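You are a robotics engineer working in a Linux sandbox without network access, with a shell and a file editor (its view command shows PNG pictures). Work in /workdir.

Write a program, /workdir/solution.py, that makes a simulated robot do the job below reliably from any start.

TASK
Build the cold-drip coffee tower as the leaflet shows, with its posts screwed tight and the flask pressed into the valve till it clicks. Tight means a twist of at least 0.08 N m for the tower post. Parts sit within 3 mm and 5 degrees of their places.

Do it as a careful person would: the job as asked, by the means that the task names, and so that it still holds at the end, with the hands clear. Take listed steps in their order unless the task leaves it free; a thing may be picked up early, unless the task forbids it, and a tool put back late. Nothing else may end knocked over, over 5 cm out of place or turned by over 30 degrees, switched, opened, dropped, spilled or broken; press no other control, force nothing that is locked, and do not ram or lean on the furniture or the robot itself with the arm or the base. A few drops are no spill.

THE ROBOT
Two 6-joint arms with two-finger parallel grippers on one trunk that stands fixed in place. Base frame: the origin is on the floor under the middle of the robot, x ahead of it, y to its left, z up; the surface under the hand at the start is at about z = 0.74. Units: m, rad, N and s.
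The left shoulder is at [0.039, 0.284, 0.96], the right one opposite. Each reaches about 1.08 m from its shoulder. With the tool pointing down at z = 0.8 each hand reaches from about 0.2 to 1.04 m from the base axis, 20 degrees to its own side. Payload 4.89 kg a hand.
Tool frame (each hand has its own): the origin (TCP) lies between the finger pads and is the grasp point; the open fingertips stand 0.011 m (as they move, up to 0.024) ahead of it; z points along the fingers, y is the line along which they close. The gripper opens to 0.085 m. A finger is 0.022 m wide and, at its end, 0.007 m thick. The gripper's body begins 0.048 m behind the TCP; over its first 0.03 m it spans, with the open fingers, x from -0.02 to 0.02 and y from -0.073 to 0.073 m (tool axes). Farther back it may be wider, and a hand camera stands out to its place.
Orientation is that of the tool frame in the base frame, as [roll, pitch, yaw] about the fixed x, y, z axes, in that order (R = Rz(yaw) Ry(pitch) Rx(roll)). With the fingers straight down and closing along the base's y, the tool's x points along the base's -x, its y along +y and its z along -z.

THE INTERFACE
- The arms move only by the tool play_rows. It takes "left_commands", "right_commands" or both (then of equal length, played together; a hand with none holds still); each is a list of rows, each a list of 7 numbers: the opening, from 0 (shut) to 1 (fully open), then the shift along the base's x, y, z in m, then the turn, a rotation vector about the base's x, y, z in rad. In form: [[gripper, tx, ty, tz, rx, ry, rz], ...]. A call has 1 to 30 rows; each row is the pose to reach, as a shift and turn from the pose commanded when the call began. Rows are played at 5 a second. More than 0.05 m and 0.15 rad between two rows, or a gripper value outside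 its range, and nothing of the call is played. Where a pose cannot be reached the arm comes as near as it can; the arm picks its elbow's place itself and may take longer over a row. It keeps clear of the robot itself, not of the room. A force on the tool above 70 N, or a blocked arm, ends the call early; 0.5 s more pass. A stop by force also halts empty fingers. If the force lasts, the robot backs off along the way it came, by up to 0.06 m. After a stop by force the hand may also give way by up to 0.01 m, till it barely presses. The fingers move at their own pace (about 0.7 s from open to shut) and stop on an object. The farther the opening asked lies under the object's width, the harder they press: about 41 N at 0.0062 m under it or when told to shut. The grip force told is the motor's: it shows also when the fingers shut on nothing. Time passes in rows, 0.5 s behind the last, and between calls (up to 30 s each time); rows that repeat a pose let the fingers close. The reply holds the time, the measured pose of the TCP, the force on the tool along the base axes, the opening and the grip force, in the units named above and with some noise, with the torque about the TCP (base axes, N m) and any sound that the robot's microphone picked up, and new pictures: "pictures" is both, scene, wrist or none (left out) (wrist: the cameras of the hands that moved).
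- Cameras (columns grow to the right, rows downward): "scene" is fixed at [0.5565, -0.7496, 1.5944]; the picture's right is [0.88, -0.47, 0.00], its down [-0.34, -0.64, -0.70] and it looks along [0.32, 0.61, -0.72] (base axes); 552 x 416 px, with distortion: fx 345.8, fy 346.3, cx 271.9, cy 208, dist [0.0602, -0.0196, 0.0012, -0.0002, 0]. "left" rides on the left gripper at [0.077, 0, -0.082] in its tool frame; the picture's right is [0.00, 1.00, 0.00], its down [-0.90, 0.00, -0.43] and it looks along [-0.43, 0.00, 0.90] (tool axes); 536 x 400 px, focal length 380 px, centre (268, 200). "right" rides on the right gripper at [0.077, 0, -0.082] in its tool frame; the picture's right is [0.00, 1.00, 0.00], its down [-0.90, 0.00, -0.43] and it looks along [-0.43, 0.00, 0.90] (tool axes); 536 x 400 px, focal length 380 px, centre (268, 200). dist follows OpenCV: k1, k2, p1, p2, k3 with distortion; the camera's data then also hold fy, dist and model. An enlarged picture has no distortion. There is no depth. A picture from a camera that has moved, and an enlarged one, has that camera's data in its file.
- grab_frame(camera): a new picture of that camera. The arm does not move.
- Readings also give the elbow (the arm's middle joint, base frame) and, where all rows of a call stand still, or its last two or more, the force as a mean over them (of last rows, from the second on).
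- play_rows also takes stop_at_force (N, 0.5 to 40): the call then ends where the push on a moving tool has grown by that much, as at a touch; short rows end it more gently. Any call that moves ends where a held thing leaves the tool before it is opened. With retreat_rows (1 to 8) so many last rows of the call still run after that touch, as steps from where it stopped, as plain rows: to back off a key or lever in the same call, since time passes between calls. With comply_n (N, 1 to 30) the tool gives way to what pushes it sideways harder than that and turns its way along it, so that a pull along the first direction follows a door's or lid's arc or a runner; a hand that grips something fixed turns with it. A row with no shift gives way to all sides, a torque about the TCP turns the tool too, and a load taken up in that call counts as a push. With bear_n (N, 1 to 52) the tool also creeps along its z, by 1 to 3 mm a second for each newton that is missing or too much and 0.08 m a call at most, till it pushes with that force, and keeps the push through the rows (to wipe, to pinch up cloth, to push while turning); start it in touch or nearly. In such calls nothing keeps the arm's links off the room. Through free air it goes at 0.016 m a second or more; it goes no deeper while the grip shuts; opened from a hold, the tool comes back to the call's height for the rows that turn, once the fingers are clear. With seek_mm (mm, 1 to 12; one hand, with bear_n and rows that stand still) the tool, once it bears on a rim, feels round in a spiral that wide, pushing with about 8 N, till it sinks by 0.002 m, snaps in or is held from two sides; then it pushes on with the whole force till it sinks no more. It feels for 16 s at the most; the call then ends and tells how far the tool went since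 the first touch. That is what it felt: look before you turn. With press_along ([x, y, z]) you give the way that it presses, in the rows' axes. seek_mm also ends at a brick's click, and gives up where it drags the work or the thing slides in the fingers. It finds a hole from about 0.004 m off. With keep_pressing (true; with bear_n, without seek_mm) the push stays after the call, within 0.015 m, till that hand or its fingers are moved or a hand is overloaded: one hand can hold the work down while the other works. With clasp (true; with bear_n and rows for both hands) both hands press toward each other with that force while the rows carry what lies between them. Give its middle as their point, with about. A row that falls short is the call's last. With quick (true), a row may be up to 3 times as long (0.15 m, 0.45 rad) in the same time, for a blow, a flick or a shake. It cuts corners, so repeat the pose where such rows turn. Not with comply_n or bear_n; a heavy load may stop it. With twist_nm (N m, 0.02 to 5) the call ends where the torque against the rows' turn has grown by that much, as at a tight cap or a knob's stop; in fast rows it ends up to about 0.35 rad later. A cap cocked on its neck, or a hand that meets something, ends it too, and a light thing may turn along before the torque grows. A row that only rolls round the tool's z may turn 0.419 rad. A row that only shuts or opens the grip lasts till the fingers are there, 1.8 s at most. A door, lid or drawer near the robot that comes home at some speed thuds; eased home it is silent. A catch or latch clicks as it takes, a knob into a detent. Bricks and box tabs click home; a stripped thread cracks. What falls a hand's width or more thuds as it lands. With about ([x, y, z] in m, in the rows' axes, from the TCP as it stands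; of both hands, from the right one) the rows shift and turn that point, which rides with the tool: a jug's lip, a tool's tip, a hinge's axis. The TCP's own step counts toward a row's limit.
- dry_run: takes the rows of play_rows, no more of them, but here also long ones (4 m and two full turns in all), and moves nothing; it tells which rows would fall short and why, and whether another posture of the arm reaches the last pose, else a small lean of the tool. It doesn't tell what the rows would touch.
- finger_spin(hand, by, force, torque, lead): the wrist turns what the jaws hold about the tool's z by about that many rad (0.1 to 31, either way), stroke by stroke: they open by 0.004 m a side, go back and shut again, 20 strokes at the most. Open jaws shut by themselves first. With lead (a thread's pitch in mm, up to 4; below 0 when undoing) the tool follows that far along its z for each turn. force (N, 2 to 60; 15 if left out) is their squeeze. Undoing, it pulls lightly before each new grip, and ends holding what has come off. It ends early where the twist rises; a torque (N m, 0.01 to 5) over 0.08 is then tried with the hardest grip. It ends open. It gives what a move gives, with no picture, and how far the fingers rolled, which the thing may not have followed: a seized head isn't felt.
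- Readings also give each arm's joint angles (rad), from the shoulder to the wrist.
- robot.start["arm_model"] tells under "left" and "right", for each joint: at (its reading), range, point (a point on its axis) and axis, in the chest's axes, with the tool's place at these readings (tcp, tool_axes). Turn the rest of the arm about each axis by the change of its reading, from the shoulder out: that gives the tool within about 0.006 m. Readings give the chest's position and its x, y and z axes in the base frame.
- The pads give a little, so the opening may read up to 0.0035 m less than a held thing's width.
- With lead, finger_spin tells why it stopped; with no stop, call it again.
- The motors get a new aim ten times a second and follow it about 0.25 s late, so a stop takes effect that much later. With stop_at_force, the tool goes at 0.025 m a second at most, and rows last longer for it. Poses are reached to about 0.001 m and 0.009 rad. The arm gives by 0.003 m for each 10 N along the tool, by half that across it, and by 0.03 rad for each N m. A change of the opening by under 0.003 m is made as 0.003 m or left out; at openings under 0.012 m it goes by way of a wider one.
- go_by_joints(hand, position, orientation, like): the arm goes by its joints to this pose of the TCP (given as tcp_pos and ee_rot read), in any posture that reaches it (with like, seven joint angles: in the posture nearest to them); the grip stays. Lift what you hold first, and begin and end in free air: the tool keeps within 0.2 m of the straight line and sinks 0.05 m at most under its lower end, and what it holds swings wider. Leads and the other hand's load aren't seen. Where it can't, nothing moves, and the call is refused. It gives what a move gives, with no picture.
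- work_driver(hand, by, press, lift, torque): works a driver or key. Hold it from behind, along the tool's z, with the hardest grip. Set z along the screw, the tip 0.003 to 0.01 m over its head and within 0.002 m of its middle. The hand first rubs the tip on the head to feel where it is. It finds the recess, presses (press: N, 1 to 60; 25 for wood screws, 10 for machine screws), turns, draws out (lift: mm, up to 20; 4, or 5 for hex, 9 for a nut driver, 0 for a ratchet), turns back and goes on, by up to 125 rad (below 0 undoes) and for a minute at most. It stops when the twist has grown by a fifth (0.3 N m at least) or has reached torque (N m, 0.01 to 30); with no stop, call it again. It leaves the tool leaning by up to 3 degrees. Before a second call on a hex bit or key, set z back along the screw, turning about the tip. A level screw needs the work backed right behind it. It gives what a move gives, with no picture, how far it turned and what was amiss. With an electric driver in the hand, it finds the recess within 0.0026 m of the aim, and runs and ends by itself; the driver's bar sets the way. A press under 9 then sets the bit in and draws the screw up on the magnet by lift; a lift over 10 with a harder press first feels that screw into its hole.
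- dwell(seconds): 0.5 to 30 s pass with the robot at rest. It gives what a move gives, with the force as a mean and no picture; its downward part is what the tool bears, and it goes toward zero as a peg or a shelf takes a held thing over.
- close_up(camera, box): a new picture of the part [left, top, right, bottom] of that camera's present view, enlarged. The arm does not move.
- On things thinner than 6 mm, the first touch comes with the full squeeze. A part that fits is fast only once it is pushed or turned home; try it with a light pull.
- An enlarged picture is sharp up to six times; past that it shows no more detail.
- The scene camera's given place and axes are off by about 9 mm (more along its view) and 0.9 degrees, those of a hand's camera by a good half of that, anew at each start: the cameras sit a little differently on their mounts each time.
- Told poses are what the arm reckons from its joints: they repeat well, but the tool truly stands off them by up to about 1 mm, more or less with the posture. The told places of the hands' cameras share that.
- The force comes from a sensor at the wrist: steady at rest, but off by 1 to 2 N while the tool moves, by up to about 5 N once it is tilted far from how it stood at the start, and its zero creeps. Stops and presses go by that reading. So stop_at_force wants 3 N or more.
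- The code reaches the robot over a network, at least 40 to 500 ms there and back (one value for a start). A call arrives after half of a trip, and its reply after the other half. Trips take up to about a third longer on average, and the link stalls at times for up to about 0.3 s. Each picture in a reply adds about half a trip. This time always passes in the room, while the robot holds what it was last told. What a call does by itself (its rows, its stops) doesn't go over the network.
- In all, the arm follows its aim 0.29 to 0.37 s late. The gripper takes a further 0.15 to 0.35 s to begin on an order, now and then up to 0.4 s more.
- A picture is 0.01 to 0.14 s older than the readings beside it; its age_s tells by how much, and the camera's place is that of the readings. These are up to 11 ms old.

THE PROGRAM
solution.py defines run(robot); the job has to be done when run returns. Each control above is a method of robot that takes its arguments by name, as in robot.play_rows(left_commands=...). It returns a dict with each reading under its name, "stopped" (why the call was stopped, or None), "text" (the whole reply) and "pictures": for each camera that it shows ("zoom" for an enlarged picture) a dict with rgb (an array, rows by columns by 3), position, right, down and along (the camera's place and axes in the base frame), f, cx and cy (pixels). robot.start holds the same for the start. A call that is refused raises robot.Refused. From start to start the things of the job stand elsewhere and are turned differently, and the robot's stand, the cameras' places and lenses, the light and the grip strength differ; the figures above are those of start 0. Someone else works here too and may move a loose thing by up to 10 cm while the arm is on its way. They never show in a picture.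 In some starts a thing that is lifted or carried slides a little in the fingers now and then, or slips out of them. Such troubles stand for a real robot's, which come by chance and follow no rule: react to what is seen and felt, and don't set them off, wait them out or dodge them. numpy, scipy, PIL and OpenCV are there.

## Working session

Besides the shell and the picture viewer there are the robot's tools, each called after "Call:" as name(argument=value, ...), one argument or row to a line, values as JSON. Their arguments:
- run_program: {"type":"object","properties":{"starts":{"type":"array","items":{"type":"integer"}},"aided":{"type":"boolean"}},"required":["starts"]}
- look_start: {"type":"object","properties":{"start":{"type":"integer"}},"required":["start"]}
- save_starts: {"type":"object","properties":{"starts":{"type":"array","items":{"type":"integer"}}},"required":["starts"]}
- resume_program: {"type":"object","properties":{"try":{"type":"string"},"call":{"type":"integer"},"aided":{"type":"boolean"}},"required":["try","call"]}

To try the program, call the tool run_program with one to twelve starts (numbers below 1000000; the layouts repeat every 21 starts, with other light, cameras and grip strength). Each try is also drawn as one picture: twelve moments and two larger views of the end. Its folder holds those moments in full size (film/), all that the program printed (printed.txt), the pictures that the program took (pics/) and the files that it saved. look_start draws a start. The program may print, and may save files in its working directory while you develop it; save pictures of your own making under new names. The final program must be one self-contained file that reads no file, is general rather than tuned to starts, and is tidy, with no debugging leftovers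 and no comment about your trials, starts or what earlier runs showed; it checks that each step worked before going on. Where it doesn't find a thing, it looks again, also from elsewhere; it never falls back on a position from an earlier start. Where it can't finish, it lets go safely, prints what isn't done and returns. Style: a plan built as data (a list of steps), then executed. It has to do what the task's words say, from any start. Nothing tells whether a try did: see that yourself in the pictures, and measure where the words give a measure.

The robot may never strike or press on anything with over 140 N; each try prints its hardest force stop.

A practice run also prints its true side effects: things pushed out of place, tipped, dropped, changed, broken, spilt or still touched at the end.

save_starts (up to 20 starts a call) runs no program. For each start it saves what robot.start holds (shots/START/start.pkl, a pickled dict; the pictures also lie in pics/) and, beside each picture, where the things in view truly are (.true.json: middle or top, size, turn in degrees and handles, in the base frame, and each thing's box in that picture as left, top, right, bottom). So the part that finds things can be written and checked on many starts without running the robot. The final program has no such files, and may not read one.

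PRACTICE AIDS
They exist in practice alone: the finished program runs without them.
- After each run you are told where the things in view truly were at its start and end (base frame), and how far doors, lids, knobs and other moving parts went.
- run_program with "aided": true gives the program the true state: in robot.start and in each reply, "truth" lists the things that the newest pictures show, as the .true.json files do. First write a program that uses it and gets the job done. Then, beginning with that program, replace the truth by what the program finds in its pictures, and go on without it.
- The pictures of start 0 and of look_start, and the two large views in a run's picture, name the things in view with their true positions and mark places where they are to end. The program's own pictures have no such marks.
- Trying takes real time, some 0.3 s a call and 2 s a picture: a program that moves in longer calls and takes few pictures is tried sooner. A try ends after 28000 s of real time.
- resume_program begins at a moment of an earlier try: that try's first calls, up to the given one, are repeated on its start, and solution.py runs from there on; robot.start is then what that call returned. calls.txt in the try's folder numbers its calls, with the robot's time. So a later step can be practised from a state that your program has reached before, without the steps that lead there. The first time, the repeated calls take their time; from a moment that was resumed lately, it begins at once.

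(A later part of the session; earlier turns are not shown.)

```bash
cd /workdir; wc -l src/*
```

```text
   110 src/a_geometry.py
   230 src/b_robot_shape.py
   174 src/c_parts.py
   412 src/d_vision.py
   108 src/e_arm.py
   148 src/f_bench.py
   175 src/g_grips.py
   273 src/h_hands.py
   518 src/i_build.py
    52 src/j_plan.py
  2200 total
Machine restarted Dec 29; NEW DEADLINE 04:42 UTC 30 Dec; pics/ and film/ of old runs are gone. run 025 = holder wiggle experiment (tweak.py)
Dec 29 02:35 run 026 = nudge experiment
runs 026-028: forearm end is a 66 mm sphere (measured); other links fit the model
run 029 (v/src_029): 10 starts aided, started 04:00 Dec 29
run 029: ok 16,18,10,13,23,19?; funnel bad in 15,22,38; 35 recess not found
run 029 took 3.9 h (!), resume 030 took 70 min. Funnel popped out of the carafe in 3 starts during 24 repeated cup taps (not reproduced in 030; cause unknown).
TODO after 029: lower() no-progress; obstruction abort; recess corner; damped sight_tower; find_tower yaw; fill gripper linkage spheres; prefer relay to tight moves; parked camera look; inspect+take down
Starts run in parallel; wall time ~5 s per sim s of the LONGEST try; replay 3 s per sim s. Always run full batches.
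```

```bash
cd /workdir; cat src/i*
```

```text
# ---------------------------------------------------------------- building

LEAD, THREAD_DEPTH, FEWEST_RADIANS = 1.25, 3.5 * MM, 15
TIGHT, WIDE, EASY, HARDEST_PRESS = 0.14, 0.07, 2.5, 58
RECESS_FLOOR, FINGER_CORNER = TABLE + 0.018, np.array([0.011, 0.007])
# Ways of fitting the tower: each stage has the spread of the shift and of the turn, and its reaches in pixels.
BARELY_MOVED = [(0.0004, 0.004, (4, 2))]
MOVED = [(0.01, FIRM, (12, 6)), (0.01, 0.1, (3, 2))]
TURNED = [(0.01, FIRM, (12, 6)), (0.01, 0.1, (8, 4, 2))]


@dataclass(eq=False)
class Step:
    """A part goes onto another, with its lowest point so high above the other's. The last stretch is inside."""
    words: str
    action: object
    part: Kind = None
    onto: Kind = None
    height: float = 0
    inside: float = 0
    corner: int = None


def bearers(bench, step):
    """The built parts that take the step's part."""
    things = [thing for thing in bench.all(step.onto) if thing.state == 'built']
    if step.onto is POST:
        base = bench.all(BASE)[0].pose
        things.sort(key=lambda post: (bearing(base.inverse().place(post.pose.p)) + 1) % (2 * np.pi))
        return things if step.corner is None else things[step.corner:step.corner + 1]
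    return things


def goal(bench, step):
    things = bearers(bench, step)
    middle = np.mean([thing.pose.p for thing in things], 0)
    frame = Pose(middle + step.height * MM * UP, yawed(bearing(things[0].pose.p - middle)))
    if step.part is POST:
        return frame.shifted(HOLE_CIRCLE * MM * level(things[0].pose.yaw + THIRDS[step.corner]))
    return frame


def near_goal(bench, step, thing):
    return bool(bearers(bench, step)) and norm((thing.pose.p - goal(bench, step).p)[:2]) < 0.04


def tower_stop(bench, step, thing):
    return Stop(bench, thing, goal(bench, step), False, step.inside * MM)


def next_part(bench, step):
    """A part for the step. Of several, one that has fallen comes first, then one that the others don't hem in."""
    return min((thing for thing in bench.all(step.part) if thing.state != 'built'),
               key=lambda thing: (thing.pose.tilt < 0.2, thing.pose.p[1] + thing.pose.p[0] / 2))


def foresee(bench, site, plan):
    """For each step that fits a part: the step, its part and the bench as it will be by then."""
    copies = {thing: Thing(thing.kind, thing.pose, thing.state) for thing in bench.things}
    later = replace(bench, things=list(copies.values()))
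    base = later.all(BASE)[0]
    base.pose, base.state = Pose(site, base.pose.R), 'built'
    for step in plan:
        if step.onto:
            part = next_part(later, step)
            yield step, next(thing for thing in copies if copies[thing] is part), later, part
            part.pose, part.state = goal(later, step), 'built'


def direct_move(bench, step, thing):
    return plan_move(Stop(bench, thing, thing.pose, True), tower_stop(bench, step, thing))


def plan_relay(bench, thing, site, later, part, step, direct=None):
    """A move to a free spot from which the part goes into the tower by its step, if that beats the direct move."""
    start, end = Stop(bench, thing, thing.pose, True), tower_stop(later, step, part)
    best, least, tilt = None, direct.cost if direct else np.inf, leaving_tilt(thing)
    if least < EASY or not plan_move(start, start):
        return None
    for count, pose in enumerate(free_spots(bench, thing, site, tilt)):
        rest = Pose(np.r_[pose.place(thing.kind.middle)[:2], TABLE]) if tilt == TIPPING else pose
        onward = plan_move(Stop(later, part, rest, True), end)
        move = onward and plan_move(start, Stop(bench, thing, pose, False))
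        if move and move.cost + onward.cost < least:
            best, least = move, move.cost + onward.cost
        if (best or count > 7) and least < 4 + 0.3 * count:
            break
    return best


def probe_offsets(spread):
    """Shifts at which a part is tried: none, then rings of that spacing."""
    rings = [(1, 6)] if spread == 0.001 else [(1, 6), (2, 12)] if spread else []
    return [np.zeros(3)] + [ring * spread * level(2 * np.pi * k / count) for ring, count in rings for k in range(count)]


class Builder(Hands):
    def __init__(self, robot, plan):
        super().__init__(robot)
        self.plan, self.done, self.tower_in_doubt, self.clicked = plan, {}, False, False

    @property
    def base(self):
        return self.bench.all(BASE)[0]

    def tower(self):
        return [thing for thing in self.bench.things if thing.state == 'built']

    def survey(self, step):
        bench, views = self.bench, []
        for arm in self.arms.values():
            arm.shift(Pose(np.r_[arm.pose.p[:2], max(SAFE_HEIGHT, arm.pose.p[2])], arm.pose.R), 0.04)
        bench.things = []
        for arm in self.arms.values():
            for pose in survey_poses(arm.side):
                self.travel(arm, pose)
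                views.append(arm.look())
        bench.map_table(views)
        bench.take_stock(views)
        bench.calibrate(views)
        for place in [(x, y, TABLE) for y in (-0.3, 0.0, 0.4) for x in (0.65, 0.9)]:
            if bench.missing():
                views.append(self.look_at(np.array(place), 0.5, (0.0, 0.3)))
                bench.take_stock(views)
        if set(bench.missing()) - {BLOCK}:
            raise Trouble('not in view: ' + ', '.join(kind.name for kind in bench.missing()))
        for arm in reversed(self.arms.values()):
            views += self.circle_base(arm)
        bench.calibrate(views)
        bench.refit(views)
        bench.calibrate(views)
        bench.map_table(views)
        audit(self)  # DEV

    def circle_base(self, arm):
        """Views of the base from near and far with the wrist rolled, which tell how the camera sits."""
        top, views = self.base.pose.p + BASE.height * UP, []
        tilts, headings = combinations(np.arange(0, 0.8, 0.1), np.arange(-0.9, 1, 0.3))
        leans = yawed(bearing(top - shoulder(arm.side)) + headings) @ pitched(tilts) @ FINGERS_DOWN
        for distance, roll in ((0.3, 2), (0.3, 0), (0.3, -2), (0.13, -2), (0.13, 0), (0.13, 2)):
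            tools = backed(Pose(top, leans @ yawed(roll * SIDES[arm.side])), distance)
            cost = awkwardness(self.space(arm), [tools]) + tilts + 0.1 * np.abs(headings)
            if cost.min() < 2:
                self.travel(arm, tools[cost.argmin()])
                views.append(arm.look())
        return views

    def find_lost(self):
        if self.tower_in_doubt:
            self.find_tower()
        for _ in self.bench.things:
            for thing in self.bench.lost()[:1]:
                self.find_again(thing)

    def move_tower(self, base_pose):
        change = Pose(base_pose.p, yawed(base_pose.yaw - self.base.pose.yaw)) @ Pose(-self.base.pose.p)
        for thing in self.tower():
            thing.pose = change @ thing.pose

    def fit_tower(self, views, stages):
        """How well all that is built fits the views as one body, and the base's pose in that fit."""
        ghosts = {thing: replace(thing) for thing in self.tower()}
        for shift, yaw, reaches in stages:
            body = Body(list(ghosts.values()), [shift, shift, FIRM, FIRM, FIRM, yaw], Pose(ghosts[self.base].pose.p))
            fit([body], views, self.bench.present(*ghosts), reaches)
        say('  tower', (ghosts[self.base].pose.p - self.base.pose.p)[:2] / MM, np.degrees(wrapped(ghosts[self.base].pose.yaw - self.base.pose.yaw)), 'support', body.support, body.marks)  # DEV
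        stages is MOVED or show(views[-1], list(ghosts.values()), self.bench.present(*ghosts))  # DEV
        return body, ghosts[self.base].pose

    def sight_tower(self, view, stages=BARELY_MOVED):
        """Follows the tower, if the picture shows enough of it. A larger move counts only if it fits much better."""
        fits = [self.fit_tower([view], way) for way in (stages, MOVED)]
        body, pose = fits[int(fits[1][0].support > fits[0][0].support + 0.15)]
        if body.marks >= 35 and body.found:
            self.move_tower(pose)
        elif body.marks >= 70 and self.base not in self.just_found:
            self.tower_in_doubt = True
            raise Trouble('the tower is not where it was')

    def find_tower(self):
        """Finds the base again, and its heading by the posts. While it is bare, its site is chosen anew."""
        tower, base, before, views = self.tower(), self.base, self.base.pose, []
        for _ in range(3):
            views.append(self.look_at(base.middle, 0.55, (0.0, 0.2, 0.4), views))
        others = self.bench.present(*tower)
        found = Search(BASE, views, others).best(stances(BASE), self.bench.is_possible)
        if not found:
            raise Trouble('the tower is nowhere in view')
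        self.move_tower(alike(base, found.pose))
        posts = [base.pose.inverse() @ thing.pose for thing in tower if thing.kind is POST]
        if posts:
            search, poses = Search(POST, views, others), Pose(base.pose.p, before.R).spun(np.linspace(-1.04, 1.04, 150))
            self.move_tower(poses[gaussian_filter1d(sum(search.evidence(poses @ post)[0] for post in posts), 2).argmax()])
            self.move_tower(self.fit_tower(views, TURNED[1:])[1])
        self.tower_in_doubt = False
        self.just_found.add(base)
        if tower == [base] and norm(base.pose.p - before.p) > 0.01:
            base.state = 'loose'
            raise Trouble('the base has been moved')

    def relay(self, thing, move):
        self.set_down(self.take(thing, move), move.end)

    def next_relay(self, site):
        """The next part to put aside, being in the base's way or out of reach once the tower stands, and its move."""
        hemmed_in = None
        for step, thing, later, part in foresee(self.bench, site, self.plan):
            in_the_way = crowding(self.bench, thing, site[None])[0] > 0
            direct = None if in_the_way and thing.kind is not POST else direct_move(later, step, part)
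            move = plan_relay(self.bench, thing, site, later, part, step, direct)
            if move:
                return thing, move
            if in_the_way and not direct:
                hemmed_in = thing
        if hemmed_in:
            raise Trouble('no way to put the %s aside' % hemmed_in.kind.name)
        return None

    def place_base(self, step):
        """Clears a site that both arms reach, and slides the base there."""
        base, site = self.base, choose_site(self.bench)
        say('site', site, 'from', base.pose.p)  # DEV
        for _ in range(20):
            self.find_lost()
            relay = self.next_relay(site)
            if relay:
                self.relay(*relay)
            elif norm(site - base.pose.p) > 0.008:
                self.slide_base(base, site)
            else:
                base.state = 'built'
                return base
        raise Trouble('the base did not get to its site')

    def plan_slide(self, site, way):
        """The arm that best draws the base to the site, and its tool's pose at the floor of the recess."""
        start, options = self.base.pose.p, []
        tilts, headings, rolls = combinations(np.arange(7) / 10, np.arange(-4, 5) * 0.3, np.arange(12) * np.pi / 6)
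        tips = np.linspace(start + 0.014 * way, site + 0.026 * way, 5) + (RECESS_FLOOR - TABLE) * UP
        tips = np.vstack([tips, tips[[0, -1]] + STANDOFF * UP])
        for arm in self.arms.values():
            turns = yawed(bearing(start - shoulder(arm.side)) + headings) @ pitched(tilts) @ FINGERS_DOWN @ yawed(rolls)
            lines = [backed(Pose(tip, turns), fingertip(0)) for tip in tips]
            cost = awkwardness(Space(arm.side, self.bench.drums(self.base), hand_spheres(0)), lines)
            options.append((arm, lines[0], cost + 2 * tilts + 0.3 * np.abs(np.sin(rolls))))
        return cheapest(options, 'the base is out of reach')

    def slide_base(self, base, site):
        """Draws the base along by its recess, with the fingers shut."""
        way = (site - base.pose.p) / norm(site - base.pose.p)
        arm, tool = self.plan_slide(site, way)
        arm.opening, before = 0.0, base.pose.p
        self.travel(arm, tool.shifted(STANDOFF * UP))
        self.locate(base, arm)
        tool = tool.shifted(base.pose.p - before + np.abs(tool.R[2, :2]) @ FINGER_CORNER * UP)
        arm.shift(tool.shifted(0.02 * UP))
        arm.way_out = tool.shifted(STANDOFF * UP)
        if not arm.feel(tool.shifted(-0.01 * UP), 4, 0.002) or arm.pose.p[2] > tool.p[2] + 0.0035:
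            base.state = 'lost'
            raise Trouble('the fingers did not find the recess')
        say('recess at', (arm.pose.p - tool.p) / MM, arm.side, 'tilt', np.degrees(np.pi - tool.tilt))  # DEV
        whole = site - base.pose.p + 0.012 * way
        count = int(norm(whole) / 0.004) + 1
        for rows in np.array_split(np.arange(count), count // 30 + 1):
            arm.rows(np.outer(rows - rows[0] + 1, [*whole / count, 0, 0, 0]), bear_n=15, press_along=[0, 0, -1])
        base.pose, arm.way_out = Pose(site, base.pose.R), arm.pose.shifted(STANDOFF * UP)
        self.leave(arm)
        if not self.bench.search(base, [self.look_at(site, 0.33, (0.0, 0.2))]):
            base.state = 'lost'
        say('base now', (base.pose.p - site) / MM)  # DEV

    def fit_part(self, step):
        """Seats a part in the tower, unless it has slipped right into its place."""
        for thing in self.bench.all(step.part):
            if thing.state == 'askew':
                self.uncover(step)
                self.find_again(thing)
            elif thing.state == 'lost' and near_goal(self.bench, step, thing) and self.confirm(thing, step, []):
                return thing
        arm = self.fetch(step)
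        thing = arm.load
        self.seat(arm, step, self.carry(arm, tower_stop(self.bench, step, thing))[1])
        if thing.kind is FLASK:
            self.press(arm)
        arm.nudge(0.0007 * UP)
        self.let_go(arm)
        if not self.confirm(thing, step, [self.look(arm)]):
            raise Trouble('the %s did not stay in its place' % thing.kind.name)
        return thing

    def fetch(self, step):
        """Takes the step's part in a grip that suits its place, by way of free spots if it has to be gripped anew."""
        for _ in range(4):
            self.find_lost()
            thing = next_part(self.bench, step)
            direct = direct_move(self.bench, step, thing)
            if self.put_aside(thing, step, direct):
                continue
            if direct:
                return self.take(thing, direct)
            if not self.make_room(thing):
                break
        thing.state = 'lost'
        raise Trouble('no grip takes the %s to its place' % thing.kind.name)

    def put_aside(self, thing, step, direct=None):
        """Moves a part to a free spot, if there is one that beats the direct move, and tells whether it did."""
        move = plan_relay(self.bench, thing, self.base.pose.p, self.bench, thing, step, direct)
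        if move:
            self.relay(thing, move)
        return bool(move)

    def make_room(self, thing):
        """Puts aside a loose part that stands close to this one, and tells whether there was one."""
        site, ends = self.base.pose.p, thing.pose.place([0 * UP, thing.kind.height * UP])
        for step, other, later, part in foresee(self.bench, site, [step for step in self.plan if step not in self.done]):
            if other is not thing and other.kind is not POST and self.bench.gaps(ends[0], ends[1:], other)[0] < 0.08:
                move = plan_relay(self.bench, other, site, later, part, step)
                if move:
                    self.relay(other, move)
                    return True
        return False

    def uncover(self, step):
        """Takes the parts of the later steps off the tower again."""
        for later in self.plan[:self.plan.index(step):-1]:
            self.find_lost()
            for thing in self.bench.all(later.part) if later.onto else ():
                if near_goal(self.bench, later, thing) and not self.put_aside(thing, later):
                    raise Trouble('no way to take the %s off' % thing.kind.name)
            self.forget_undone()

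    def aim_at(self, arm, step, view=None):
        """Looks at the load and the tower, and sets the load right above its place."""
        if not view:
            view = self.look(arm)
            self.check_hold(arm, view)
        if arm.imprint.agreement < 0.2:
            raise Trouble('the %s has turned in the fingers' % step.part.name)
        self.sight_tower(view)
        things = bearers(self.bench, step)
        place = goal(self.bench, step)
        if step.onto is not BASE:
            ghosts = [Thing(thing.kind, thing.pose) for thing in things]
            body = fit([Body(ghosts, STANDING, Pose(place.p))], [view], self.bench.present(*things), (3, 2))
            say('  bearer', (ghosts[0].pose.p - things[0].pose.p)[:2] / MM, 'merit', body.merit, body.marks)  # DEV
            show(view, ghosts, self.bench.present(*things))  # DEV
            place = place.shifted((ghosts[0].pose.p - things[0].pose.p).clip(-0.0015, 0.0015) * (body.merit > 0.5))
        above = arm.holding_at(Pose(np.r_[place.p[:2], arm.load.pose.p[2]], place.R))
        self.check_way(arm, [above, arm.holding_at(place)])
        arm.shift(above)
        arm.way_out = Pose(np.r_[arm.aim.p[:2], arm.way_out.p[2]], arm.aim.R)
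        return place

    def seat(self, arm, step, view):
        """Aims, from near by in the end, and feels the load into its place. After a miss it looks again."""
        hover = step.inside * MM + 0.05
        for spread in (0, 0.001, 0.0015, 0.0025):
            place, view = self.aim_at(arm, step, view), None
            if arm.load.pose.p[2] - place.p[2] > hover + 0.05:
                if arm.feel(arm.holding_at(place.shifted(hover * UP)), 6):
                    raise Trouble('the hand met the tower')
                place = self.aim_at(arm, step)
            if step.part is POST:
                self.gauge(arm, place)
            if any(self.lower(arm, place.shifted(offset), step) for offset in probe_offsets(spread)):
                return
            self.withdraw(arm, place.p[2] + hover)
        self.tower_in_doubt = True
        raise Trouble('the %s does not go into its place' % step.part.name)

    def gauge(self, arm, place):
        """Touches the base beside the hole with the post, which tells how far it reaches below the fingers."""
        base = self.base.pose
        spot = Pose(base.p + 0.85 * (place.p - base.p) * [1, 1, 0] + BASE.height * UP)
        arm.shift(arm.holding_at(Pose(np.r_[spot.p[:2], arm.load.pose.p[2]])))
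        if not arm.feel(arm.holding_at(spot.shifted(0.006 * UP))):
            if not arm.feel(arm.holding_at(spot.shifted(-0.03 * UP)), 4, 0.002):
                raise Trouble('the post does not reach the base')
        say('  gauge', (arm.load.pose.p - spot.p) / MM)  # DEV
        arm.hold = arm.hold.shifted((spot.p - arm.load.pose.p)[2] * arm.pose.R[2])
        arm.nudge(0.003 * UP)

    def lower(self, arm, place, step):
        """Lowers the load over this place and gives way to sideways pushes. Tells whether it went all the way."""
        def height():
            return arm.load.pose.p[2] - place.p[2]
        slack = min(0.003, step.inside * MM / 2) + 0.008 * (step.part is FLASK)
        arm.nudge((arm.holding_at(place).p - arm.aim.p) * [1, 1, 0])
        free, blocks = arm.force, 0
        for _ in range(24):
            before = height()
            depth, stride = (before + 0.005, 0.002) if before < 0.012 else (min(before - 0.008, 0.04), 0.004)
            touched = arm.feel(arm.aim.shifted(-depth * UP), 4, stride)
            arm.nudge(-0.001 * touched * UP)
            push = arm.force - free
            say('  lower', touched, (arm.load.pose.p - place.p) / MM, 'push', push)  # DEV
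            blocked = touched and (push[2] > (1 if height() < slack else 2) or before - height() < 0.0005)
            if height() < (slack if blocked else -0.003):
                return True
            if blocked and height() > step.inside * MM + 0.005:
                raise Trouble('the hand met the tower')
            sideways = push * [1, 1, 0]
            blocks += blocked
            on_posts = step.part.sides and height() < step.inside * MM - 0.006
            if blocks > (10 if on_posts else 3) or blocked and not on_posts and norm(sideways) < 1.2:
                break
            if norm(sideways) > 1.2:
                arm.nudge(0.0015 * blocked * UP + sideways * (0.0007 / norm(sideways) if blocked else 0.00015))
            if blocked and on_posts:
                arm.wiggle(min(0.001 + 0.0004 * blocks, 0.003), GIVE * (push[2] - 4))
        arm.nudge(0.005 * UP)
        return False

    def press(self, arm):
        """Presses the flask down till it clicks, and on till it is home. The push is kept upright as it grows."""
        free, enough = arm.force * [1, 1, 0], HARDEST_PRESS
        for _ in range(45):
            if not self.clicked and ('snap' in arm.sounds or 'click' in arm.sounds):
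                self.clicked, enough = True, min(HARDEST_PRESS + 4, max(arm.force[2], 10) + 8)
            if arm.force[2] > enough:
                break
            arm.nudge(-0.0013 * UP + 0.0001 * (arm.force - free) * [1, 1, 0])
            say('  press', arm.load.pose.p, arm.force, arm.width / MM, arm.reply.get('heard'))  # DEV
        arm.shift(arm.aim.shifted(GIVE * max(arm.force[2], 0) * UP))
        if not self.clicked:
            raise Trouble('the flask did not click')

    def confirm(self, thing, step, views):
        """Tells whether a part is in its place, from the side too if the given view doesn't show that."""
        thing.state = 'loose'
        for count in range(4):
            if count == len(views):
                point = goal(self.bench, step).place(thing.kind.middle)
                views.append(self.look_at(point, 0.3, (0.6, 0.9) if count % 2 else (0.4, 0.7), views))
                self.sight_tower(views[-1])
            thing.pose = alike(thing, goal(self.bench, step))
            ghost = Thing(thing.kind, thing.pose)
            body = fit([Body([ghost], STANDING, Pose(thing.pose.p))], views[-1:], self.bench.present(thing), (5, 3, 2))
            say('confirm', thing.kind.name, (ghost.pose.p - thing.pose.p) / MM, 'merit', body.merit, body.support, body.marks)  # DEV
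            show(views[-1], [ghost], self.bench.present(thing))  # DEV
            if body.merit > 0.4 and norm(ghost.pose.p - thing.pose.p) < 0.004:
                thing.state = 'built' if thing.kind is not FLASK or self.clicked else 'loose'
                return thing.state == 'built'
        thing.state = 'lost'
        return False

    def inspect(self, step):
        """Looks from two sides whether a part that others cover still sits in its place, neither raised nor leaning."""
        thing, views = self.bench.all(step.part)[0], []
        for _ in range(2):
            views.append(self.look_at(thing.middle, 0.3, (1.1, 1.25), views))
        upright, free = (fit([Body([replace(thing)], spread, Pose(thing.middle))], views, self.bench.present(thing), reaches)
                         for spread, reaches in ((STANDING, (5, 3, 2)), (ANY_WAY, (12, 8, 4, 2))))
        moved = norm(free.things[0].pose.place(thing.kind.skin) - thing.pose.place(thing.kind.skin), axis=1).max()
        say('inspect', upright.merit, upright.marks, free.merit, free.marks, 'moved', moved / MM)  # DEV
        show(views[-1], upright.things, self.bench.present(thing))  # DEV
        if upright.marks >= 25 and (upright.merit < 0.25 or moved > 0.006 and free.merit > upright.merit + 0.15):
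            thing.state = 'askew'
            raise Trouble('the %s has left its place' % thing.kind.name)

    def screw_post(self, step):
        """Turns the post by its shaft till the twist rises. A rise before the thread has run in is tried again."""
        post, options = self.done[self.plan[self.plan.index(step) - 1]], []
        tools = (post.pose @ grips(POST)[0].tool).spun(np.arange(24) * np.pi / 12)
        for arm in self.arms.values():
            cost = awkwardness(Space(arm.side, self.bench.drums(), hand_spheres(WIDE)), [tools])
            cost += norm(tools.p - arm.pose.p, axis=1) + 0.05 * norm(turn_of(tools.R @ arm.pose.R.T), axis=1)
            options.append((arm, tools, cost))
        arm, tool = cheapest(options, 'the post is out of reach')
        arm.set_opening(WIDE)
        self.travel(arm, tool)
        stop, stops, rolled = None, 0, 0
        while rolled < 30 and stops < (1 if rolled > FEWEST_RADIANS else 3):
            stop = arm.call('finger_spin', hand=arm.side, by=31 - rolled, force=25, torque=TIGHT, lead=LEAD)
            stops, rolled = stops + bool(stop), rolled + max(abs(arm.reply['fingers rolled']), 1)
        say('screwed', arm.side, stop, rolled, (arm.pose.p - tool.p) / MM)  # DEV
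        arm.set_opening(WIDE)
        if not stop or 'torque' not in stop:
            raise Trouble('the post did not come tight')
        post.pose = post.pose.shifted(-THREAD_DEPTH * UP)
        self.sight_tower(self.look_at(self.base.middle, 0.48, (0.0, 0.2, 0.4)), TURNED)
        return post

    def stand_back(self, step):
        self.park(*self.arms.values())

    def forget_undone(self):
        for step, thing in list(self.done.items()):
            if thing and thing.state != 'built':
                del self.done[step]

    def recover(self):
        """Gets the hands clear, and puts a part that is still held back where it was taken from."""
        self.forget_undone()
        self.bench.shunned[self.last_grip] += 0.7
        for arm in list(self.arms.values()) * 2:
            if arm.load and arm.width < arm.opening + 0.002:
                arm.load.state, arm.load = 'lost', None
            try:
                if arm.load and arm.way_out:
                    self.withdraw(arm, arm.load.pose.p[2] + arm.way_out.p[2] - arm.pose.p[2])
                self.leave(arm)
                if arm.load:
                    self.put_back(arm)
            except Trouble as trouble:
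                print('while getting clear:', trouble)

    def give_up(self):
        """Lowers a part that is still held till it touches, lets go of it, and moves the hands clear."""
        for arm in self.arms.values():
            with suppress(Trouble):
                if arm.load:
                    arm.way_out = arm.aim
                    arm.feel(arm.aim.shifted((TABLE - arm.pose.p[2]) * UP), 3.5)
                    self.let_go(arm)
            with suppress(Trouble):
                self.park(arm)
```

```bash
cd /workdir; cat src/h* src/j*
```

```text
# ---------------------------------------------------------------- looking, taking and leaving

SAFE_HEIGHT = 1.14
SQUEEZE = 0.009
STANDING = [0.002, 0.002, FIRM, FIRM, FIRM, FIRM]


def parking(side):
    """Out of the other arm's way, with the camera on the table."""
    return Pose(np.array([0.45, 0.55 * SIDES[side], SAFE_HEIGHT]), yawed(-SIDES[side]) @ pitched(0.67) @ FINGERS_DOWN)


def survey_poses(side):
    sign, far = SIDES[side], pitched(0.45) @ FINGERS_DOWN @ yawed(2.6 * SIDES[side])
    return [Pose(np.array([x, y * sign, SAFE_HEIGHT]), R) for x, y, R in (
        (0.6, 0.45, FINGERS_DOWN), (0.6, 0.13, FINGERS_DOWN), (0.82, 0.1, yawed(-0.35 * sign) @ far), (0.84, 0.42, far))]


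def backed(tool, distance):
    return tool.shifted(-distance * tool.axis)


def cheapest(options, complaint):
    """The best arm and tool pose among options of an arm, a stack of poses and their costs."""
    arm, tools, costs = min(options, key=lambda option: option[2].min())
    if costs.min() > 10:
        raise Trouble(complaint)
    return arm, tools[costs.argmin()]


def between_pads(hold, grip):
    """A part's pose in the tool's frame, once the jaws have centred it and turned it square to their pads."""
    square = Pose(np.zeros(3), swing(hold.R @ grip.tool.R[:, 1], np.eye(3)[1])) @ hold
    return square.shifted([0, -square.place(grip.tool.p)[1], 0])


class Hands:
    """Both arms at the bench. One works while the other is parked."""

    def __init__(self, robot):
        self.arms, self.bench = {side: Arm(robot, side) for side in SIDES}, Bench()
        self.sought, self.just_found, self.last_grip = set(), set(), None

    def space(self, arm, *without):
        spheres = hand_spheres(max(arm.width, arm.opening))
        if arm.load:
            skin = arm.hold.place(arm.load.kind.skin)
            spheres = np.vstack([spheres, np.c_[skin, np.full(len(skin), 0.004)]])
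        return Space(arm.side, self.bench.drums(*without), spheres)

    def route(self, arm, goal):
        space = self.space(arm)
        path = find_route(space, arm.aim, goal, arm.load and self.bench.risk(min(arm.aim.p[2], goal.p[2])))
        arm.follow(path, np.clip(0.8 * space.clearance(path)[1:], 0.008, 0.04))

    def park(self, *arms):
        for arm in arms:
            if norm(arm.pose.p - parking(arm.side).p) > 0.02:
                self.route(arm, parking(arm.side))

    def travel(self, arm, goal):
        self.park(*[other for other in self.arms.values() if other is not arm])
        self.route(arm, goal)

    def check_way(self, arm, poses, *without):
        """Makes sure that the hand has room to go straight through these poses."""
        space = Space(arm.side, self.bench.drums(*without), hand_spheres(arm.width))
        if min(space.clearance(straight(start, end)).min() for start, end in zip([arm.aim] + poses, poses)) < -0.002:
            raise Trouble('no room for the %s hand' % arm.side)

    def leave(self, arm):
        """Goes back out of a tight place by the way it came."""
        if arm.way_out:
            path, arm.way_out = straight(arm.aim, arm.way_out, 0.005), None
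            arm.follow(path, np.interp(norm(path.p[1:] - path.p[0], axis=1), [0.01, 0.05], [0.006, 0.02]))

    def withdraw(self, arm, height):
        """Lifts the load to that height, with less force than would lift the tower. If it sticks, it is let go."""
        for _ in range(6):
            if not arm.feel(arm.aim.shifted(max(0.001, height - arm.load.pose.p[2]) * UP), 6):
                return
            arm.nudge(-0.001 * UP)
            arm.wiggle(0.002, 0)
        thing = arm.load
        self.let_go(arm)
        thing.state = 'lost'
        raise Trouble('the %s is stuck' % thing.kind.name)

    def look(self, arm):
        """Takes a picture, and notes any loose part that has gone from its place."""
        view = arm.look()
        for thing in self.bench.present(*self.sought):
            if thing.state == 'loose' and view.lacks(thing):
                thing.state = 'lost'
                say('gone:', thing.kind.name)  # DEV
        return view

    def look_at(self, point, distance, tilts=(0.0, 0.3, 0.6), unlike=()):
        """Looks at a point, from another side than in the given views."""
        turns = np.array([yawed(heading) @ pitched(tilt) @ FINGERS_DOWN @ yawed(roll) for tilt in tilts
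                          for heading in np.arange(16) * np.pi / 8 for roll in np.arange(8) * np.pi / 4])
        cameras = Pose(point - distance * turns[:, :, 2], turns)
        tools, options = cameras @ CAMERA.inverse(), []
        sight_lines = point - np.linspace(0.06, distance, 12)[:, None, None] * cameras.axis
        cost = 20 * np.maximum(0.02 - depth_outside(sight_lines, self.bench.drums()).min(0), 0)
        cost += sum(6 * np.maximum(cameras.axis @ view.camera.axis - 0.75, 0) for view in unlike)
        cost[tools.p[:, 0] < 0.42] = np.inf
        for arm in self.arms.values():
            arm.opening = FULL_OPENING
            space = self.space(arm)
            total = cost + awkwardness(space, [tools]) + 10 * (space.clearance(tools) < ROOMY)
            total += norm(tools.p - arm.pose.p, axis=1) + 0.1 * norm(turn_of(tools.R @ arm.pose.R.T), axis=1)
            options.append((arm, tools, total))
        arm, tool = cheapest(options, 'no place to look from')
        self.travel(arm, tool)
        return self.look(arm)

    def find_again(self, thing):
        """Looks for a part where it was last, and then all over the table."""
        last = np.r_[thing.middle[:2].clip([0.6, -0.5], [0.95, 0.6]), TABLE]
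        places = [np.array([x, y, TABLE]) for x in (0.65, 0.92) for y in (-0.45, -0.15, 0.15, 0.5)]
        views = []
        self.sought.add(thing)
        for place in [last, last] + sorted(places, key=lambda place: norm(place - last)):
            views.append(self.look_at(place, 0.42, unlike=views[-1:]))
            if len(views) > 1 and self.bench.search(thing, views[-6:]) and self.study(thing, views):
                return
        raise Trouble('the %s is nowhere in view' % thing.kind.name)

    def study(self, thing, views):
        """Adds close views of a part from three sides, and tells whether they bear out how it seems to lie."""
        for _ in range(2):
            seeming, close = Thing(thing.kind, thing.pose), []
            for share, tilts in ((0.5, (0.3, 0.6, 0.8)), (1.5, (0.3, 0.6, 0.8)), (1, (0.0, 0.3, 0.6))):
                point = seeming.pose.place(share * thing.kind.middle)
                close.append(self.look_at(point, 0.2 + thing.kind.height / 3, tilts, close))
            views += close
            thing.state = 'lost'
            if not self.bench.search(thing, close):
                return False
            say('found again', thing.kind.name, thing.middle, 'tilt', np.degrees(thing.pose.tilt), 'moved', norm(thing.middle - seeming.middle) / MM)  # DEV
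            verify(self, thing, close)  # DEV
            if norm(thing.middle - seeming.middle) < 0.03:
                break
        self.bench.review(thing, close)
        self.just_found.add(thing)
        return True

    def locate(self, thing, arm):
        """Fits a part in a close view. If it or any other part isn't where it was, the move has to be planned anew."""
        for other in set(self.arms.values()) - {arm}:
            self.look(other)
        view, near, far = self.look(arm), replace(thing), replace(thing)
        merits = [fit([loose_body(ghost)], [view], self.bench.present(thing), reaches).merit
                  for ghost, reaches in ((near, (4, 2)), (far, (16, 8, 4, 2)))]
        ghost, seen = far if merits[1] > merits[0] + 0.05 else near, max(merits) >= 0.45
        say('locate', thing.kind.name, (ghost.pose.p - thing.pose.p) / MM, 'tilt', np.degrees(thing.pose.tilt), *merits, 'merit', max(merits))  # DEV
        show(view, [ghost], self.bench.present(thing))  # DEV
        if not seen and thing not in self.just_found:
            thing.state = 'lost'
        if self.bench.lost():
            raise Trouble('the %s is not where it was' % self.bench.lost()[0].kind.name)
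        if seen:
            shift, thing.pose = norm(ghost.middle - thing.middle), ghost.pose
            if shift > 0.008:
                raise Trouble('the %s has shifted' % thing.kind.name)

    def check_hold(self, arm, view):
        """Takes up any slide or swing of the load since it was last seen, and tells whether it moved far."""
        skin, arm.hold = arm.hold.place(arm.load.kind.skin), arm.imprint.follow(view) @ arm.hold
        moved = norm(arm.hold.place(arm.load.kind.skin) - skin, axis=1).max()
        say('  hold', arm.imprint.agreement, *(['SLID', moved / MM, 'tilt', np.degrees((arm.pose @ arm.hold).tilt)] if moved > 1e-4 else []))  # DEV
        if moved > 0.004:
            arm.grip = replace(arm.grip, tool=arm.hold.inverse(), as_planned=False)
        arm.load.pose = arm.pose @ arm.hold
        show(view, [arm.load], self.bench.present(arm.load))  # DEV
        return moved > 0.004

    def take(self, thing, move):
        arm, grip = self.arms[move.side], move.grip
        thing.pose, rise, self.last_grip = move.pose, move.start.rise(grip), (move.side, grip)
        say('take', thing.kind.name, arm.side, 'tilt', np.degrees(np.arccos(-grip.tool.R[2, 2])), 'under' if grip.tool.R[2, 0] <= 0 else 'over')  # DEV
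        arm.opening, away = grip.width + TAKING_PLAY, rise * move.start.away(thing.pose @ grip.tool)
        self.travel(arm, (thing.pose @ grip.tool).shifted(away))
        self.locate(thing, arm)
        tool = thing.pose @ grip.tool
        self.check_way(arm, [tool.shifted(away), tool, tool.shifted(rise * UP)], thing)
        arm.way_out = tool.shifted(away)
        arm.shift(arm.way_out)
        if arm.feel(tool, 6):
            thing.state = 'lost'
            raise Trouble('the fingers met something on their way to the %s' % thing.kind.name)
        arm.set_opening(grip.width - SQUEEZE)
        say('  width', arm.width / MM, 'force', arm.force)  # DEV
        if not -0.005 < arm.width - grip.width < 0.002:
            arm.set_opening(grip.width + TAKING_PLAY)
            thing.state = 'lost'
            raise Trouble('the fingers did not close on the %s' % thing.kind.name)
        arm.load, arm.grip, arm.origin, arm.sounds, thing.state = thing, grip, thing.pose, '', 'held'
        arm.hold = between_pads(arm.pose.inverse() @ thing.pose, grip)
        self.learn_hold(arm)
        arm.way_out = arm.aim.shifted(move.start.lift(grip) * UP)
        if move.start.ceiling > TABLE:
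            self.withdraw(arm, thing.pose.p[2] + rise)
        self.leave(arm)
        return arm

    def learn_hold(self, arm):
        """Sees how a part that still stands sits in the fingers, and lets go of it if that isn't as it should be."""
        view, thing, fits = arm.look(), arm.load, []
        for shift in (0, -0.004, 0.004, -0.008, 0.008):
            ghost = Thing(thing.kind, (arm.pose @ arm.hold).shifted(shift * np.cross(arm.pose.R[:, 1], UP)))
            body = fit([Body([ghost], STANDING, Pose(ghost.middle))], [view], self.bench.present(thing), (6, 3, 2))
            fits.append((body.merit, arm.pose.inverse() @ ghost.pose))
        merit, seen = max(fits, key=lambda found: found[0] + 0.1 * (found is fits[0]))
        say('  stands', merit, (seen.p - arm.hold.p) / MM, *['%.2f' % f[0] for f in fits])  # DEV
        show(view, [Thing(thing.kind, arm.pose @ seen)], self.bench.present(thing))  # DEV
        if merit < 0.3 or norm(seen.p - arm.hold.p) > 0.004:
            self.let_go(arm)
            thing.state = 'lost'
            raise Trouble('the %s sat askew in the fingers' % thing.kind.name)
        arm.hold = arm.hold.shifted((seen.p - arm.hold.p) * [1, 0, 1] * (merit > 0.4))
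        arm.imprint = Imprint(view, seen, thing.kind)

    def let_go(self, arm):
        thing, arm.load = arm.load, None
        thing.state = 'loose'
        arm.set_opening(arm.width + LEAVING_PLAY)
        self.leave(arm)

    def carry(self, arm, stop):
        """Takes the load to above a stop, anew if it has slid on the way. Gives its pose there and the last picture."""
        for _ in range(4):
            poses, costs, rolls = stop.options(arm.side, arm.grip)
            if costs.min() == np.inf:
                break
            pose = poses[np.argmin(costs + rolling_cost(rolls - wrist_roll(arm.side, stacked([arm.aim]))))]
            tool = pose @ arm.hold.inverse()
            self.travel(arm, tool.shifted(stop.lift(arm.grip) * UP))
            view = self.look(arm)
            if not self.check_hold(arm, view):
                arm.way_out = tool.shifted(stop.rise(arm.grip) * UP)
                return pose, view
        raise Trouble('the %s has slid too far in the fingers' % arm.load.kind.name)

    def set_down(self, arm, stop):
        """Feels the load down onto the table. If it can't stay as it is left, it has to be looked for."""
        thing, (pose, _) = arm.load, self.carry(arm, stop)
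        arm.shift(arm.holding_at(Pose(np.r_[pose.p[:2], thing.pose.p[2]], pose.R)))
        tool = arm.holding_at(pose)
        if not arm.feel(tool.shifted(0.006 * UP)):
            arm.feel(tool.shifted(-0.008 * UP), 3.5, 0.0015)
        say('set down', thing.kind.name, pose.p, np.degrees(pose.tilt), (thing.pose.p - pose.p) / MM)  # DEV
        if thing.pose.p[2] - pose.p[2] > 0.02:
            raise Trouble('the %s met something above the table' % thing.kind.name)
        self.let_go(arm)
        thing.pose = alike(thing, pose)
        if thing.settled(stances(thing.kind, True))[1] > 0.002:
            thing.state = 'lost'

    def put_back(self, arm):
        """Sets the load down where it was taken from, or else on a free spot."""
        thing, site = arm.load, self.bench.all(BASE)[0].pose.p
        spots = (free_spots(self.bench, thing, site, tilt) for tilt in (leaving_tilt(thing), thing.pose.tilt))
        for pose in chain([arm.origin], *spots):
            try:
                return self.set_down(arm, Stop(self.bench, thing, pose, False))
            except Slipped:
                raise
            except Trouble:
                self.leave(arm)
        raise Trouble('no place to put the %s down' % thing.kind.name)

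# ---------------------------------------------------------------- the leaflet's steps

FIT, SCREW = Builder.fit_part, Builder.screw_post
PLAN = [
    Step('find the parts', Builder.survey),
    Step('set the base in its place', Builder.place_base),
    Step('stand the first post in its hole', FIT, POST, BASE, height=20, inside=4, corner=0),
    Step('screw the first post tight', SCREW),
    Step('stand the second post in its hole', FIT, POST, BASE, height=20, inside=4, corner=1),
    Step('screw the second post tight', SCREW),
    Step('stand the third post in its hole', FIT, POST, BASE, height=20, inside=4, corner=2),
    Step('screw the third post tight', SCREW),
    Step('put the carafe in the recess', FIT, CARAFE, BASE, height=18, inside=6),
    Step('put the funnel on the carafe', FIT, FUNNEL, CARAFE, height=92.5, inside=7),
    Step('slide the large holder down the posts', FIT, LARGE_HOLDER, POST, height=134.5, inside=162.5),
    Step('put the cup in the large holder', FIT, CUP, LARGE_HOLDER, height=-3, inside=18),
    Step('lay the spreader in the cup', FIT, SPREADER, CUP, height=73.5, inside=24),
    Step('check the funnel under the cup', Builder.inspect, FUNNEL),
    Step('put the small holder on the posts', FIT, SMALL_HOLDER, POST, height=270, inside=27),
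    Step('cap the first post', FIT, FINIAL, POST, height=285, inside=12, corner=0),
    Step('cap the second post', FIT, FINIAL, POST, height=285, inside=12, corner=1),
    Step('cap the third post', FIT, FINIAL, POST, height=285, inside=12, corner=2),
    Step('put the valve in the small holder', FIT, VALVE, SMALL_HOLDER, height=-9, inside=24),
    Step('check the funnel once more', Builder.inspect, FUNNEL),
    Step('press the flask into the valve till it clicks', FIT, FLASK, VALVE, height=31, inside=20),
    Step('put the lid on the flask', FIT, LID, FLASK, height=117, inside=8),
    Step('move the hands clear', Builder.stand_back),
]
ATTEMPTS = 7


def run(robot):
    builder, attempts = Builder(robot, PLAN), dict.fromkeys(PLAN, 0)
    restore(builder)  # DEV
    while len(builder.done) < len(PLAN) and not any(arm.load for arm in builder.arms.values()):
        step = next(step for step in PLAN if step not in builder.done)
        if attempts[step] == ATTEMPTS:
            break
        attempts[step] += 1
        checkpoint(builder, step)  # DEV
        try:
            builder.done[step] = step.action(builder, step)
            builder.just_found.clear()
            builder.bench.shunned.clear()
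        except (Trouble, ValueError, LookupError) as trouble:
            print('%s: %s' % (step.words, trouble))
            say('TROUBLE', trouble, '' if isinstance(trouble, Trouble) else __import__('traceback').format_exc())  # DEV
            builder.recover()
    undone = [step.words for step in PLAN if step not in builder.done]
    if undone:
        builder.give_up()
        print('not done:', '; '.join(undone))
```

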